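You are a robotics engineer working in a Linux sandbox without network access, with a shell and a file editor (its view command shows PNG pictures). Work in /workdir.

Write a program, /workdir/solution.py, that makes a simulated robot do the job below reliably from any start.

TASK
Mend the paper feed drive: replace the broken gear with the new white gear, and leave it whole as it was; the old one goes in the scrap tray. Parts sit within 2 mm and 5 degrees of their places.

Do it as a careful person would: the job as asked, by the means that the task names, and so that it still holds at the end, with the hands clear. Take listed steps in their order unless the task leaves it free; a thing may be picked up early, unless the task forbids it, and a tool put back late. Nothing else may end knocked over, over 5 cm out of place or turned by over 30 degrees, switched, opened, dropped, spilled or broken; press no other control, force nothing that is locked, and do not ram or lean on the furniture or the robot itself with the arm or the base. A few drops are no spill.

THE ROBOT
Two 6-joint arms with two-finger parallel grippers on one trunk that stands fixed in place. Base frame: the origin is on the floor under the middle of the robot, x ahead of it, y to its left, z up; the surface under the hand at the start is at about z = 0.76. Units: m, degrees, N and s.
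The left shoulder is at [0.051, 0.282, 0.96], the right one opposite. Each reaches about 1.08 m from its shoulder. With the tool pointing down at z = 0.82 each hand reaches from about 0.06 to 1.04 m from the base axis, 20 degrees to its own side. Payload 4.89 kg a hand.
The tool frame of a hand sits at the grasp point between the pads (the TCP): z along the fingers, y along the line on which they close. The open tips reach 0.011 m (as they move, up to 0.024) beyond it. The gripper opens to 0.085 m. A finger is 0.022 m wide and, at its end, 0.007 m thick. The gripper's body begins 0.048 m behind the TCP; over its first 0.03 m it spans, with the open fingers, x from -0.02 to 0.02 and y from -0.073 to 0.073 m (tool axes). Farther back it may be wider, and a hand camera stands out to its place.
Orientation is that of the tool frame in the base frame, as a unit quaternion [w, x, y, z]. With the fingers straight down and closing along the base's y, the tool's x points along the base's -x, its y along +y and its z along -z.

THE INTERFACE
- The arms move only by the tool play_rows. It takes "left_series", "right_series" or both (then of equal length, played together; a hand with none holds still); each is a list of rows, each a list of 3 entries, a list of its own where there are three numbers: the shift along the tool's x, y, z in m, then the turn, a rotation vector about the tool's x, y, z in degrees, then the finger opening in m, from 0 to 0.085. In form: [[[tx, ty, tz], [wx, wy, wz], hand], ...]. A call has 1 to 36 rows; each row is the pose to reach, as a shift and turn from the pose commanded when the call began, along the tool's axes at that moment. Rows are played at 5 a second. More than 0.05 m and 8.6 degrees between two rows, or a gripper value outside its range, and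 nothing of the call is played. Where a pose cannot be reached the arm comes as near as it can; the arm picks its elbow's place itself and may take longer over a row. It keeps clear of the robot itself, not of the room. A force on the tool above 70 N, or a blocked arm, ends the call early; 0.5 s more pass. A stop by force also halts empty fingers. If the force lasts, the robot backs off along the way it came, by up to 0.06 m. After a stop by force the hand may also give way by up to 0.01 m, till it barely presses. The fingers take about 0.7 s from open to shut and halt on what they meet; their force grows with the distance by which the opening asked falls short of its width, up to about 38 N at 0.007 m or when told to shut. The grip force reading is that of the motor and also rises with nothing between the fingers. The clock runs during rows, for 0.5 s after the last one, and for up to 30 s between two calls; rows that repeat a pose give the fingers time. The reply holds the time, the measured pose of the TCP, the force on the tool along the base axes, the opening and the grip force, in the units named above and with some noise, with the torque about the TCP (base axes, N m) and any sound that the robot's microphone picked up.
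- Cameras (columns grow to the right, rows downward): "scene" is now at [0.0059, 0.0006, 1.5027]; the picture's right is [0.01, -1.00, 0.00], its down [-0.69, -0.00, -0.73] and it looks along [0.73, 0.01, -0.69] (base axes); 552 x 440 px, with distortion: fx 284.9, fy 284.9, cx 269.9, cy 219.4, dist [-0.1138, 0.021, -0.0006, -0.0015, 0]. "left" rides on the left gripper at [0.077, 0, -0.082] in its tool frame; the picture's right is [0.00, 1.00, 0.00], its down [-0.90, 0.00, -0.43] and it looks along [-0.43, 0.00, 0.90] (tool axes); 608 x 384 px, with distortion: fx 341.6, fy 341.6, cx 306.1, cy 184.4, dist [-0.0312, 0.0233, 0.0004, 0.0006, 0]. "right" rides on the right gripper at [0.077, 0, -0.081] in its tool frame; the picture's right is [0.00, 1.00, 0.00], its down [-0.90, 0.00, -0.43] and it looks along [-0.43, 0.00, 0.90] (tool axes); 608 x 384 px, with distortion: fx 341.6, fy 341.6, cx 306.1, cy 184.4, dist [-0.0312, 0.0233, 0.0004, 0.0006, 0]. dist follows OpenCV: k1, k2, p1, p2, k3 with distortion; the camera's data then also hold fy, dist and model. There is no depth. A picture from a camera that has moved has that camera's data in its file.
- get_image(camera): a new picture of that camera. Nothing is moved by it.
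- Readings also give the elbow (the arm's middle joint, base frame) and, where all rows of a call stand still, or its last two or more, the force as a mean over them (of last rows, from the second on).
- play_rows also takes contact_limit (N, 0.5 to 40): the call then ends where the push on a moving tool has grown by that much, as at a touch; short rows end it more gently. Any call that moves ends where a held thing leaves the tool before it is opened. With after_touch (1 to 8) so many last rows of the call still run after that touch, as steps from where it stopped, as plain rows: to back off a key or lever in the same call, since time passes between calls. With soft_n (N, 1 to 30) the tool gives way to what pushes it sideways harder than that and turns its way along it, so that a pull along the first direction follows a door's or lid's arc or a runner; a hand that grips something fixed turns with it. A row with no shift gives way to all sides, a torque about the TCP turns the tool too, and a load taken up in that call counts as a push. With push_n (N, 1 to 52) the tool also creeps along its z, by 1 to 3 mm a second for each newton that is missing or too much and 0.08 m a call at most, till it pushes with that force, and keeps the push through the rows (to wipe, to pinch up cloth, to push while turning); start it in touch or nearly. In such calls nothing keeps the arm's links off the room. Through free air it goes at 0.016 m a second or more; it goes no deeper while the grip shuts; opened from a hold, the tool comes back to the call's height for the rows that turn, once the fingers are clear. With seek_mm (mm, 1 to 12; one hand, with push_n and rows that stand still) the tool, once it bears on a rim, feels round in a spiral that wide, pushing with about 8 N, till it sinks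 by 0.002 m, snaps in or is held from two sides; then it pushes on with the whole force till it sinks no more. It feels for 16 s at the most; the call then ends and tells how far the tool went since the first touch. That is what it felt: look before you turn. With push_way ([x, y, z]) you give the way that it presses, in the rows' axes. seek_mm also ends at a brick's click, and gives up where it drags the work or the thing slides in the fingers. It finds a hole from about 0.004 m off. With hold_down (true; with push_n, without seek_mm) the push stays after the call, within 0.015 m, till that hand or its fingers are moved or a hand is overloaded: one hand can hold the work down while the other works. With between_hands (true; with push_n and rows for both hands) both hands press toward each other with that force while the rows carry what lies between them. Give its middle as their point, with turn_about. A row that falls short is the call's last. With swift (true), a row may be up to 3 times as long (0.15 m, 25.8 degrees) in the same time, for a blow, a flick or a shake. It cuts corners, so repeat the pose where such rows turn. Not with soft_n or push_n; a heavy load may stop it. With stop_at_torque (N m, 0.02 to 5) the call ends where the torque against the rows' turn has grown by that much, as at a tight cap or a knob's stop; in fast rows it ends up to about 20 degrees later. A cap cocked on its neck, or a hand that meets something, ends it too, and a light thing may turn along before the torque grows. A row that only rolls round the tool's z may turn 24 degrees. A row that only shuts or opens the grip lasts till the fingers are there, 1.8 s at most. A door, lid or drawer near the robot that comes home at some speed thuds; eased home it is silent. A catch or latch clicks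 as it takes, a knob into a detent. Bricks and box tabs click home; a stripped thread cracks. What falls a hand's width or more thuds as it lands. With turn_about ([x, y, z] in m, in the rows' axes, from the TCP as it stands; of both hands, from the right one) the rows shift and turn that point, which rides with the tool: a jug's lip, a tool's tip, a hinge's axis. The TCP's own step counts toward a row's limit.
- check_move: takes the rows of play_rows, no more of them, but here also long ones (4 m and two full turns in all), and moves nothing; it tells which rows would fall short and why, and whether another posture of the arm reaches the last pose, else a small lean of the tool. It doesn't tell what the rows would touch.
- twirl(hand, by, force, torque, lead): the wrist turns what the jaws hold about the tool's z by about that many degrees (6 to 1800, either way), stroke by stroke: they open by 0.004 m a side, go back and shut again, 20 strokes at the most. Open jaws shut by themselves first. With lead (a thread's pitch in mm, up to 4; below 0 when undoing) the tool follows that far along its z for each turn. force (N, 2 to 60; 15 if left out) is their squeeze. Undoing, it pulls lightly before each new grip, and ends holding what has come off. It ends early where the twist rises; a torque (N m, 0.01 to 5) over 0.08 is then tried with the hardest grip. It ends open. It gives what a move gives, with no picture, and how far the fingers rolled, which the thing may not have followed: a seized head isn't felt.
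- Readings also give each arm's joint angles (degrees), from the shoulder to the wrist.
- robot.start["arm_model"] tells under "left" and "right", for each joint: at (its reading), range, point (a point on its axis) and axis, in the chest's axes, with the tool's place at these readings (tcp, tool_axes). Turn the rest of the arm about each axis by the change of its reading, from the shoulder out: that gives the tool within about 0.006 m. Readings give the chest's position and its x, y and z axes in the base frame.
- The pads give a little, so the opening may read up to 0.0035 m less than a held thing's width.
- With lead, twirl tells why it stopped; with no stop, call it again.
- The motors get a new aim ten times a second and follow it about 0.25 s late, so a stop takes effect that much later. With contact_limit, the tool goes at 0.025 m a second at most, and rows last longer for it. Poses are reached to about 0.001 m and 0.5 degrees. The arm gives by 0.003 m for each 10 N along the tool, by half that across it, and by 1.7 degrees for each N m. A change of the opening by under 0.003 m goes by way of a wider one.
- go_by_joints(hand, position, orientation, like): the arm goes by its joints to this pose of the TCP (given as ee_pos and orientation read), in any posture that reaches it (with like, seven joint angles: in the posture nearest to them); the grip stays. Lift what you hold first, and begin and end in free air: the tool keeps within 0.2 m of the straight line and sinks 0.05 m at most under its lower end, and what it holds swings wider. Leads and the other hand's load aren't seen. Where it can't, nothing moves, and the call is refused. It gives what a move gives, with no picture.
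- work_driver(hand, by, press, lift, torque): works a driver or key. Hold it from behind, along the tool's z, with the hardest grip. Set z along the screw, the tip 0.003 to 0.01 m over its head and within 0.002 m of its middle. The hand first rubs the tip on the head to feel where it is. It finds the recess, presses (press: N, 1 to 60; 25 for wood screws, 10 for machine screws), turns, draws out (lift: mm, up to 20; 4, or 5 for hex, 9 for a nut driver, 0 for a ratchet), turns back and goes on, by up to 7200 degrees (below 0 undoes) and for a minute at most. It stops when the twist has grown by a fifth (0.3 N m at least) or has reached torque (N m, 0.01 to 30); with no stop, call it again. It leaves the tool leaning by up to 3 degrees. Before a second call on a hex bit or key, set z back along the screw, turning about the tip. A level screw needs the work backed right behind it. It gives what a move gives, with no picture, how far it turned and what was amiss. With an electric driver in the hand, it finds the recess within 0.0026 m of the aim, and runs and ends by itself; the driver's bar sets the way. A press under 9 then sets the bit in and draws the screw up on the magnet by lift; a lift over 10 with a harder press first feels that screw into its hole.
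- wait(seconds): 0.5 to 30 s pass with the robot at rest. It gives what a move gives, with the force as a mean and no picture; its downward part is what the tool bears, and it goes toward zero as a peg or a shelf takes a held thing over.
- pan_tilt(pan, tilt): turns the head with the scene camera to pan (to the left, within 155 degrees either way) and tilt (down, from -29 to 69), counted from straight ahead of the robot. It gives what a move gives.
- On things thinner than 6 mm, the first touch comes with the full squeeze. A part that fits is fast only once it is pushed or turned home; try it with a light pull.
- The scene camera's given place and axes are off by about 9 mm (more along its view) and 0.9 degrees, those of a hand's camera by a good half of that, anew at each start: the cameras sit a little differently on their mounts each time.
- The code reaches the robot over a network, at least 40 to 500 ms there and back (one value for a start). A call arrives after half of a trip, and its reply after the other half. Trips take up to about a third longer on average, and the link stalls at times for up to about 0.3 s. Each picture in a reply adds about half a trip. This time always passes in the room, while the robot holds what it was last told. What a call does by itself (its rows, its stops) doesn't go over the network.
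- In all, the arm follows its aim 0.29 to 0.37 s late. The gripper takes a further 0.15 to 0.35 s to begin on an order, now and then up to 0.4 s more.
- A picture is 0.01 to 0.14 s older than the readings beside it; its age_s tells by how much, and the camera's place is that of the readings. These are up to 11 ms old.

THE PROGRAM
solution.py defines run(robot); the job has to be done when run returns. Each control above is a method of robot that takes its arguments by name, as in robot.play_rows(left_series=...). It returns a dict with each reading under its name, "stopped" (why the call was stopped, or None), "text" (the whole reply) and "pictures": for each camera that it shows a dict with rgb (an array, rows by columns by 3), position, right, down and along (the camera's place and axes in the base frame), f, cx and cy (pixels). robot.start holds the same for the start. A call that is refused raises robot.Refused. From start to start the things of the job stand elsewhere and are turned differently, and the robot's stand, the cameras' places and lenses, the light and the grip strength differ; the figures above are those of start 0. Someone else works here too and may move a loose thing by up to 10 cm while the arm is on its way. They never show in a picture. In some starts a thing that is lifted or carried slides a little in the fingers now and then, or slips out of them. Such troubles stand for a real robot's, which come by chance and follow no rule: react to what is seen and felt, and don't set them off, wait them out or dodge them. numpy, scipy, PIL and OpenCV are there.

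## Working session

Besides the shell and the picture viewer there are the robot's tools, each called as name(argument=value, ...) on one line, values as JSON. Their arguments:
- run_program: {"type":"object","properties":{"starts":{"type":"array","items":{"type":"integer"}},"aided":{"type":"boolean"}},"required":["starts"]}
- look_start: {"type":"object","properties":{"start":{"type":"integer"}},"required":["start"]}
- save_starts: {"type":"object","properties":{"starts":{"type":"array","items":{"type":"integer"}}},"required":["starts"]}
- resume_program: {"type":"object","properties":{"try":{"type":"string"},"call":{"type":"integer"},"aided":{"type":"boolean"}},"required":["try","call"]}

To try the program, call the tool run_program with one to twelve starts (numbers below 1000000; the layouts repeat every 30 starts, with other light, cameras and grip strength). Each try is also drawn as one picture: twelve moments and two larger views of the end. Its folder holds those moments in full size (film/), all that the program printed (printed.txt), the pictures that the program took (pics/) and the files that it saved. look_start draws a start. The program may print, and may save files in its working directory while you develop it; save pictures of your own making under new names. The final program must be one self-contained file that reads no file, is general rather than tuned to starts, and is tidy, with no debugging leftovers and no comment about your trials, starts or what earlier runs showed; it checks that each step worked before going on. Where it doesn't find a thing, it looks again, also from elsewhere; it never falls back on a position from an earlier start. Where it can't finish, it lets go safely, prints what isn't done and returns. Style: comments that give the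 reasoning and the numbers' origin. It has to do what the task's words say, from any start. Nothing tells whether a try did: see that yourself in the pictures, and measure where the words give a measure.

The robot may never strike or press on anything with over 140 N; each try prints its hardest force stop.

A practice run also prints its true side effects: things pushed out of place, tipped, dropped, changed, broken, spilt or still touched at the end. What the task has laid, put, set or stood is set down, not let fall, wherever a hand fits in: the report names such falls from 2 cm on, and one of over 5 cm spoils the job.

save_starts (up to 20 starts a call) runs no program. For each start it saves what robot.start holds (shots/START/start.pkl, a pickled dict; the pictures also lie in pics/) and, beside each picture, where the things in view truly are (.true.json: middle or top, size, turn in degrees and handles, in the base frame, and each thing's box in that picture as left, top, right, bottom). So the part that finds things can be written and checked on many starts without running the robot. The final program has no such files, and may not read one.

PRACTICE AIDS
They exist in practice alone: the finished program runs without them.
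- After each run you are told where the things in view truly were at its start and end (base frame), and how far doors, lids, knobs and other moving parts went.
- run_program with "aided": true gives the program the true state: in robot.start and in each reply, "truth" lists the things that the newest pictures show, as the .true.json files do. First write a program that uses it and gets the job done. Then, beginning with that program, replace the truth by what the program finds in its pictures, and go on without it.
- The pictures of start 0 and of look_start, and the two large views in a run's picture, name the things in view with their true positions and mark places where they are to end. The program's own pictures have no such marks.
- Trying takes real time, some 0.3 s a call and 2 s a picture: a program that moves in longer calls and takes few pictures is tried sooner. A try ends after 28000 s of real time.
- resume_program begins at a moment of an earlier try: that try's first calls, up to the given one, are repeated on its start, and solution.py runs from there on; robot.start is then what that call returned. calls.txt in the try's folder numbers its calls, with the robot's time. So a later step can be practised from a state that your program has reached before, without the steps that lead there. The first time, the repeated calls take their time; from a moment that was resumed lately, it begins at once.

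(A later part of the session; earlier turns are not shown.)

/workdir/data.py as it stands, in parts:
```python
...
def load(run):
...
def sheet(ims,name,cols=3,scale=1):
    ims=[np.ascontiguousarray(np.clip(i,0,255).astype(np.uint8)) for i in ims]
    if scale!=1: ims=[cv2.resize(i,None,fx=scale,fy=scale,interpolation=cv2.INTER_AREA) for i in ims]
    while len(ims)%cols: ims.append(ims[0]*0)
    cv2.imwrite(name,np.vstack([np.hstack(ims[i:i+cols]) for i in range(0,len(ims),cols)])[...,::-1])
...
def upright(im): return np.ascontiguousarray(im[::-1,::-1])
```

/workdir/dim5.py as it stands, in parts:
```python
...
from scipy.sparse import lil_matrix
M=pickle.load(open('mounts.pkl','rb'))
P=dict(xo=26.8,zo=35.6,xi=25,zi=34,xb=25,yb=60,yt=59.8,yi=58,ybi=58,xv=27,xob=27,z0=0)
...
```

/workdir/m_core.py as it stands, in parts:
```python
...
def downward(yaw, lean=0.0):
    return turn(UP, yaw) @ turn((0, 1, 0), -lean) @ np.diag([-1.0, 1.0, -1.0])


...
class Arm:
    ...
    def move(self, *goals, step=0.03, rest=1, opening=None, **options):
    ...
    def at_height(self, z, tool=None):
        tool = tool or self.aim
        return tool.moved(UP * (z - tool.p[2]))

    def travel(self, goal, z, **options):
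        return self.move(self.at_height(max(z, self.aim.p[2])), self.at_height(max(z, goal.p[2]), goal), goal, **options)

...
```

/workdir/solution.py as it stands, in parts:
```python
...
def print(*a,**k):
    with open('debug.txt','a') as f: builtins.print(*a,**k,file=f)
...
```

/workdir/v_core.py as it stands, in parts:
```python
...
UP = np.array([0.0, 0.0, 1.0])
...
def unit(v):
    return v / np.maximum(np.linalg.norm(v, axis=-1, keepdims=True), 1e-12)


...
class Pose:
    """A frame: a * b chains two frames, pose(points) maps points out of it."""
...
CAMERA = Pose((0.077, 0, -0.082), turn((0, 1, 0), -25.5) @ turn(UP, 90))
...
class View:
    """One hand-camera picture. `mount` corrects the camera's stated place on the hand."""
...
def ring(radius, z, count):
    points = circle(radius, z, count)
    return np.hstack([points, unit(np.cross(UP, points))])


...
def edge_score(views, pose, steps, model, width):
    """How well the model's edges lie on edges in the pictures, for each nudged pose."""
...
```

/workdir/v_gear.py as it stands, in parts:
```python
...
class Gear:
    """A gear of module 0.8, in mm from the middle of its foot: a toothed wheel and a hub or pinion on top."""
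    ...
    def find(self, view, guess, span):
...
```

```bash
cd /workdir && cat > e8.py <<'E'

def run(robot):
    arms=[Arm(robot,'left'),Arm(robot,'right')]
    A,B=sorted(arms,key=lambda a:a.width); A.opening=0; s=A.sign
    def say(a,t): print(t,a.pose.p.round(3),a.pose.R[:,2].round(2),a.width,[l[:100] for l in a.text.split('\n') if l.startswith(a.side+'_joint') or not l.startswith(('left','right','chest','head','time'))])
    A.move(A.at_height(0.95)); A.move(Pose((0.5,0.12*s,1.0),downward(0))); say(A,'mid')
    A.move(Pose((0.6,0.12*s,1.08),downward(0,90))); say(A,'90')
    A.move(Pose((0.48,0.1*s,1.13),downward(0,179.9))); say(A,'180')
    for h,lean,dz in ((90*s,0,0.1),(90*s,0,0.05),(90*s,25,0.08),(45*s,0,0.06)):
        B.travel(Pose(A.pose.p+UP*dz,downward(h,lean)),1.2,rest=2); say(B,'B'); robot.get_image(camera=B.side)
E
cat v_core.py m_core.py e8.py > solution.py
```

```text
(no output)
```

resume_program(try="014_start11", call=91)

```text
start 11: the program ran to its end; ended at 186 s after 12 calls; force stops 0; side effects: none; picture: runs/015_start11/film.png
truly, at the start (base frame, m): black gear middle [0.79, 0.093, 0.81], turned -90.0 degrees; white gear middle [0.708, 0.236, 0.777], turned -79.0 degrees; blue gear middle [0.79, 0.038, 0.816], turned -90.0 degrees; clear gear cover middle [0.79, 0.07, 0.82], turned -90.0 degrees; broken gear middle [0.79, 0.066, 0.814], turned -90.0 degrees; scrap tray top [0.759, -0.228, 0.764], turned -107.0 degrees; scrap tray middle [0.759, -0.228, 0.772], turned -107.0 degrees; gear peg board middle [0.737, 0.281, 0.768], turned -79.0 degrees; printer module middle [0.908, -0.269, 0.779], turned 88.0 degrees; small module board middle [0.927, -0.269, 0.786], turned 88.0 degrees
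truly, at the end (base frame, m): black gear middle [0.79, 0.093, 0.81], turned -90.0 degrees; white gear middle [0.79, 0.067, 0.814], turned -64.0 degrees; blue gear middle [0.78, 0.251, 0.779], turned -90.0 degrees; clear gear cover middle [0.665, 0.07, 0.778], turned -90.0 degrees; broken gear middle [0.758, -0.227, 0.775], turned -93.0 degrees; scrap tray top [0.759, -0.228, 0.764], turned -107.0 degrees; gear peg board middle [0.736, 0.28, 0.768], turned -79.0 degrees
mid [0.498 0.121 1.   ] [-0. -0. -1.] 0.0 ['left_joint angles: [19.5, 6.4, 0.0, 104.5, 110.7, 89.7, 19.6]']
90 [0.599 0.122 1.08 ] [ 1. -0. -0.] 0.0 ['left_joint angles: [26.4, 30.2, 0.0, 121.8, 241.9, 116.2, 0.3]']
180 [0.569 0.116 1.094] [0.92 0.   0.38] 0.0 ['left_joint angles: [28.1, 42.5, 0.0, 115.0, 272.7, 115.9, -11.4]']
B [0.568 0.118 1.193] [-0.  0. -1.] 0.0848 ['right_joint angles: [36.2, 38.2, 0.0, 30.6, 68.7, 90.0, -53.8]']
B [0.569 0.118 1.142] [-0.  0. -1.] 0.0848 ['right_joint angles: [36.2, 35.1, 0.0, 43.7, 78.7, 90.0, -53.8]']
B [0.569 0.118 1.172] [-0.    0.42 -0.91] 0.0848 ['right_joint angles: [29.0, 23.3, 0.0, 63.7, 99.5, 68.3, -58.6]']
B [0.569 0.117 1.152] [-0.   -0.01 -1.  ] 0.0848 ['right_joint angles: [36.1, 35.4, 0.0, 41.5, 76.7, 90.2, -9.0]']
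```

```bash
cd /workdir && grep -n " 169.2 s\| 132.3 s" runs/014_start11/calls.txt; python - <<'E'
import pickle
s=pickle.load(open('shots/0/start.pkl','rb'))
for j in s['arm_model']['left']['joints'] if 'joints' in s['arm_model']['left'] else [s['arm_model']['left']]: print(j)
E
cat > e8.py <<'E'

def run(robot):
    arms=[Arm(robot,'left'),Arm(robot,'right')]
    A,B=sorted(arms,key=lambda a:a.width); A.opening=0; s=A.sign
    def say(a,t): print(t,a.pose.p.round(3),a.pose.R[:,2].round(2),a.width,[l[:100] for l in a.text.split('\n') if l.startswith(a.side+'_joint') or not l.startswith(('left','right','chest','head','time'))])
    A.move(A.at_height(0.95)); A.move(Pose((0.55,0.12*s,1.0),downward(-60*s))); say(A,'mid')
    A.move(Pose((0.6,0.05*s,1.02),downward(-60*s,95))); say(A,'90')
    for h,lean,d in ((90*s,40,0.15),(100*s,25,0.13),(80*s,50,0.13)):
        R=downward(h,lean); tool=Pose(A.pose.p-(d+0.02)*(R@CAMERA.R[:,2])-R@CAMERA.p,R)
        B.move(tool,rest=2); say(B,'B'); robot.get_image(camera=B.side)
E
cat v_core.py m_core.py e8.py > solution.py
```

```text
77:77 132.3 s play_rows
96:96 169.2 s play_rows
{'at': [3.65, -6.04, 0.0, 97.04, 90.99, 90.0, 3.64], 'range': [[-170.0, 170.0], [-95.0, 112.0], [0.0, 0.0], [2.0, 164.0], [-66.0, 273.0], [-170.0, 170.0], [-175.0, 175.0]], 'point': [[0.06, 0.42, 0.0], [0.0512, 0.2823, 0.0], [0.0512, 0.2823, 0.0], [0.0149, 0.4159, 0.4226], [0.4061, 0.3909, 0.4158], [0.398, 0.2642, 0.4158], [0.4978, 0.2578, 0.3158]], 'axis': [[0.0, 0.0, -1.0], [0.0637, 0.998, 0.0], [0.0, 0.0, 0.0], [0.0637, 0.998, 0.0], [-0.0637, -0.998, 0.0], [0.998, -0.0637, 0.0], [0.0, 0.0001, 1.0]], 'slides': [False, False, False, False, False, False, False], 'tcp': [0.4978, 0.2578, 0.1738], 'tool_axes': [[-1.0, 0.0002, 0.0], [0.0002, 1.0, -0.0001], [0.0,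 -0.0001, -1.0]]}
```

resume_program(try="014_start11", call=96)

```text
start 11: the program ran to its end; ended at 187 s after 9 calls; force stops 0; side effects: drive last is still touched; picture: runs/016_start11/film.png
truly, at the start (base frame, m): black gear middle [0.79, 0.093, 0.81], turned -90.0 degrees; white gear middle [0.708, 0.236, 0.777], turned -79.0 degrees; blue gear middle [0.79, 0.038, 0.816], turned -90.0 degrees; clear gear cover middle [0.79, 0.07, 0.82], turned -90.0 degrees; broken gear middle [0.79, 0.066, 0.814], turned -90.0 degrees; scrap tray top [0.759, -0.228, 0.764], turned -107.0 degrees; scrap tray middle [0.759, -0.228, 0.772], turned -107.0 degrees; gear peg board middle [0.737, 0.281, 0.768], turned -79.0 degrees; printer module middle [0.908, -0.269, 0.779], turned 88.0 degrees; small module board middle [0.927, -0.269, 0.786], turned 88.0 degrees
truly, at the end (base frame, m): blue gear middle [0.606, 0.043, 1.023], turned 104.0 degrees; clear gear cover middle [0.665, 0.07, 0.778], turned -90.0 degrees; broken gear middle [0.758, -0.227, 0.775], turned -93.0 degrees; scrap tray top [0.759, -0.228, 0.764], turned -107.0 degrees; gear peg board middle [0.735, 0.28, 0.768], turned -80.0 degrees; scrap tray middle [0.759, -0.228, 0.772], turned -107.0 degrees; leaflet middle [0.968, 0.251, 0.893], turned -86.0 degrees
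mid [0.55  0.122 0.999] [-0.  0. -1.] 0.0437 ['left_joint angles: [17.8, 12.3, 0.0, 97.6, 109.6, 90.0, -42.4]']
90 [0.601 0.051 1.021] [ 0.5  -0.86  0.09] 0.0437 ['left_joint angles: [3.5, 44.4, 0.0, 113.5, 256.8, 33.8, 7.6]']
B [0.601 0.009 1.076] [-0.    0.64 -0.77] 0.0848 ['right_joint angles: [14.1, 16.7, 0.0, 92.0, 120.2, 51.4, -72.1]']
B [0.603 0.04  1.072] [-0.07  0.41 -0.91] 0.0848 ['right_joint angles: [21.1, 23.2, 0.0, 76.7, 104.9, 65.7, -78.0]']
B [0.595 0.019 1.062] [ 0.13  0.75 -0.65] 0.0848 ['right_joint angles: [13.4, 15.9, 0.0, 103.5, 144.4, 45.5, -56.3]']
```

resume_program(try="014_start11", call=77)

```text
start 11: the program ran to its end; ended at 151 s after 9 calls; force stops 0; side effects: drive middle is still touched; picture: runs/017_start11/film.png
truly, at the start (base frame, m): black gear middle [0.79, 0.093, 0.81], turned -90.0 degrees; white gear middle [0.708, 0.236, 0.777], turned -79.0 degrees; blue gear middle [0.79, 0.038, 0.816], turned -90.0 degrees; clear gear cover middle [0.79, 0.07, 0.82], turned -90.0 degrees; broken gear middle [0.79, 0.066, 0.814], turned -90.0 degrees; scrap tray top [0.759, -0.228, 0.764], turned -107.0 degrees; scrap tray middle [0.759, -0.228, 0.772], turned -107.0 degrees; gear peg board middle [0.737, 0.281, 0.768], turned -79.0 degrees; printer module middle [0.908, -0.269, 0.779], turned 88.0 degrees; small module board middle [0.927, -0.269, 0.786], turned 88.0 degrees
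truly, at the end (base frame, m): black gear middle [0.79, 0.093, 0.81], turned -90.0 degrees; white gear middle [0.607, -0.038, 1.021], turned -29.0 degrees; blue gear middle [0.78, 0.251, 0.779], turned -90.0 degrees; clear gear cover middle [0.665, 0.07, 0.778], turned -90.0 degrees; broken gear middle [0.758, -0.227, 0.775], turned -93.0 degrees; scrap tray top [0.759, -0.228, 0.764], turned -107.0 degrees; scrap tray middle [0.759, -0.228, 0.772], turned -107.0 degrees; gear peg board middle [0.736, 0.28, 0.768], turned -79.0 degrees
mid [ 0.549 -0.117  0.999] [-0.  0. -1.] 0.0391 ['right_joint angles: [18.2, 12.4, 0.0, 97.6, 110.0, 89.8, -41.8]']
90 [ 0.6   -0.049  1.02 ] [0.5  0.86 0.09] 0.0391 ['right_joint angles: [3.8, 44.4, 0.0, 113.7, 257.1, 34.5, 7.7]']
B [ 0.6   -0.005  1.077] [ 0.   -0.64 -0.77] 0.0847 ['left_joint angles: [13.7, 16.2, 0.0, 92.4, 120.0, 51.5, -72.4]']
B [ 0.602 -0.038  1.073] [-0.07 -0.42 -0.91] 0.0847 ['left_joint angles: [21.0, 22.7, 0.0, 77.3, 105.2, 65.7, -77.9]']
B [ 0.593 -0.017  1.064] [ 0.13 -0.75 -0.64] 0.0847 ['left_joint angles: [13.1, 15.5, 0.0, 103.8, 144.3, 45.3, -56.5]']
```

```bash
cd /workdir && python - <<'E'
from data import *
F=[f for r in ('016','017') for f in sorted(glob.glob(f'runs/{r}_start11/pics/*.png')) if not os.path.basename(f).startswith('000')][-60:]
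F=[f for r in ('016','017') for f in sorted(glob.glob(f'runs/{r}_start11/pics/*.png'))[-3:]]
print(F)
sheet([cv2.resize(upright(cv2.imread(f)[...,::-1])[80:300,180:430],None,fx=2.4,fy=2.4,interpolation=cv2.INTER_CUBIC) for f in F],'pics/z2.png',3)
E
```

```text
['runs/016_start11/pics/130_right.png', 'runs/016_start11/pics/132_right.png', 'runs/016_start11/pics/134_right.png', 'runs/017_start11/pics/106_left.png', 'runs/017_start11/pics/108_left.png', 'runs/017_start11/pics/110_left.png']
```

View /workdir/pics/z2.png

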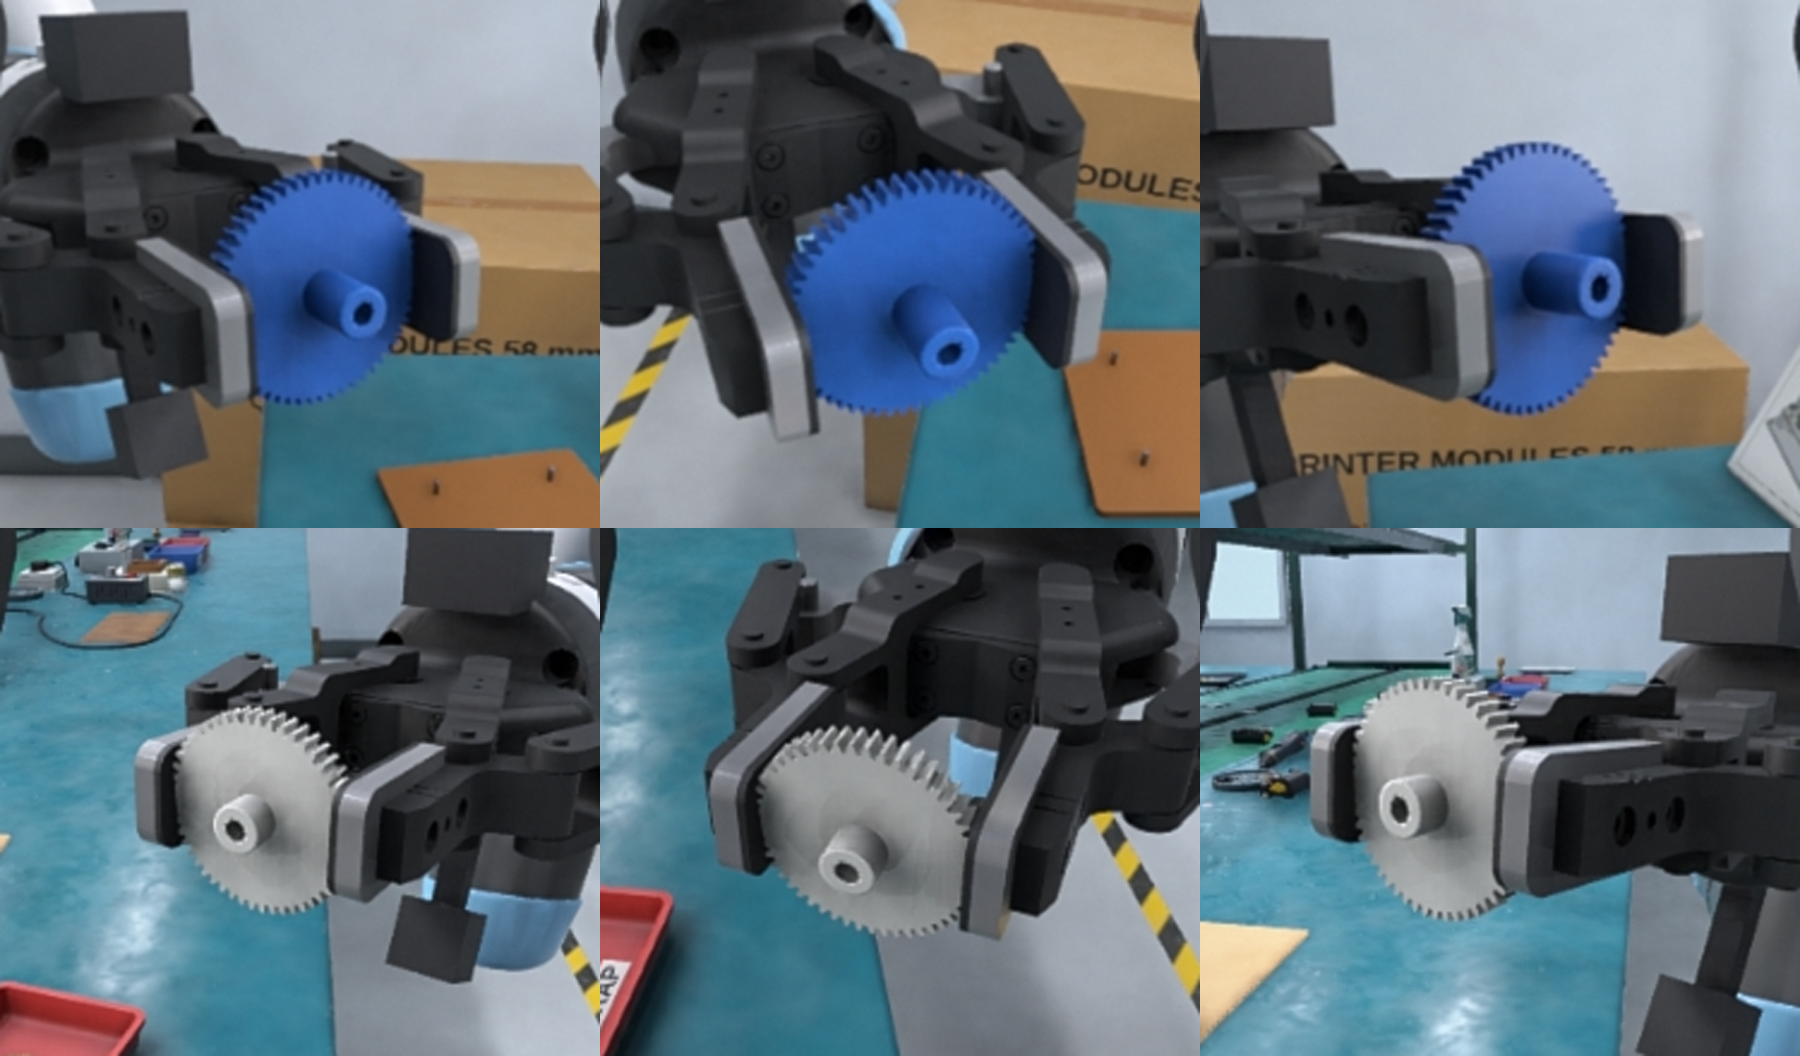

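```bash
cd /workdir && cat > dim6.py <<'E'
from data import *
from v_gear import *
import json
M=pickle.load(open('mounts.pkl','rb'))
for r,side,N,c,ax in (('016','right',56,(0.606,0.043,1.023),(0.5,-0.86,0.09)),('017','left',50,(0.607,-0.038,1.021),(0.5,0.86,0.09))):
    for f in sorted(glob.glob(f'runs/{r}_start11/pics/*.png'))[-3:]:
        j=json.load(open(f[:-3]+'json')); j['rgb']=cv2.imread(f)[...,::-1].copy()
        v=View(j,0.085,M['runs/014_start11',side][0])
        z=unit(np.array(ax)); x=unit(np.cross(UP,z)); P=Pose(c,np.column_stack([x,np.cross(z,x),z]))
        g=Gear('',N,0,4.5,100,None,None)
        p,beat,share=g.find(v,P,(4,4,6,7,7,0))
        best=[]
        for h in np.arange(5,17,0.25):
            for rad in np.arange(3.5,6,0.25):
                for dx in np.arange(-.6,.61,.3):
                  for dy in np.arange(-.6,.61,.3):
                    pass
                E_=lambda eye:np.vstack([ring(rad,h,32),ring(2,h,16)])
                best.append((edge_score([v],p,np.zeros((1,6)),E_,1)[0],h,rad))
        print(r,round(beat,2),round(share,2),np.array(sorted(best)[-1]))
E
python dim6.py; sed -n '/heard/p' runs/014_start11/debug.txt | cut -c1-400 | head -3; python -c "
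import pickle
s=pickle.load(open('/workdir/shots/0/start.pkl','rb')); print(list(s))"
```

```text
016 0.51 0.64 [ 0.62 13.25  3.5 ]
016 0.57 0.74 [ 0.54 13.    3.5 ]
016 0.55 0.67 [ 0.61 13.25  4.75]
017 0.64 0.61 [0.65 6.75 3.5 ]
017 0.67 0.81 [0.61 6.75 3.5 ]
017 0.68 0.73 [0.58 6.75 3.5 ]
   l lift t 28.7 p [0.7901 0.0702 0.8352] err [ 0.1  0.2 -0.1] F [ 0.8 -0.1 -1.4] T [ 0.02  0.01 -0.03] w 0.0545 ['heard: pop']
   l seat t 217.7 p [0.7901 0.0698 0.8238] err [ 0.1 -0.2  5.5] F [-2.3 -0.3  9.3] T [0.18 0.06 0.01] w 0.0544 ['heard: snap']
['stopped', 'text', 'time_s', 'left_ee_pos', 'left_orientation', 'left_ft_force', 'left_ft_torque', 'left_grip_width', 'left_finger_force', 'left_joint angles', 'left_elbow', 'right_ee_pos', 'right_orientation', 'right_ft_force', 'right_ft_torque', 'right_grip_width', 'right_finger_force', 'right_joint angles', 'right_elbow', 'chest position', 'chest axes', 'head pan, tilt', 'pictures', 'arm_model']
```

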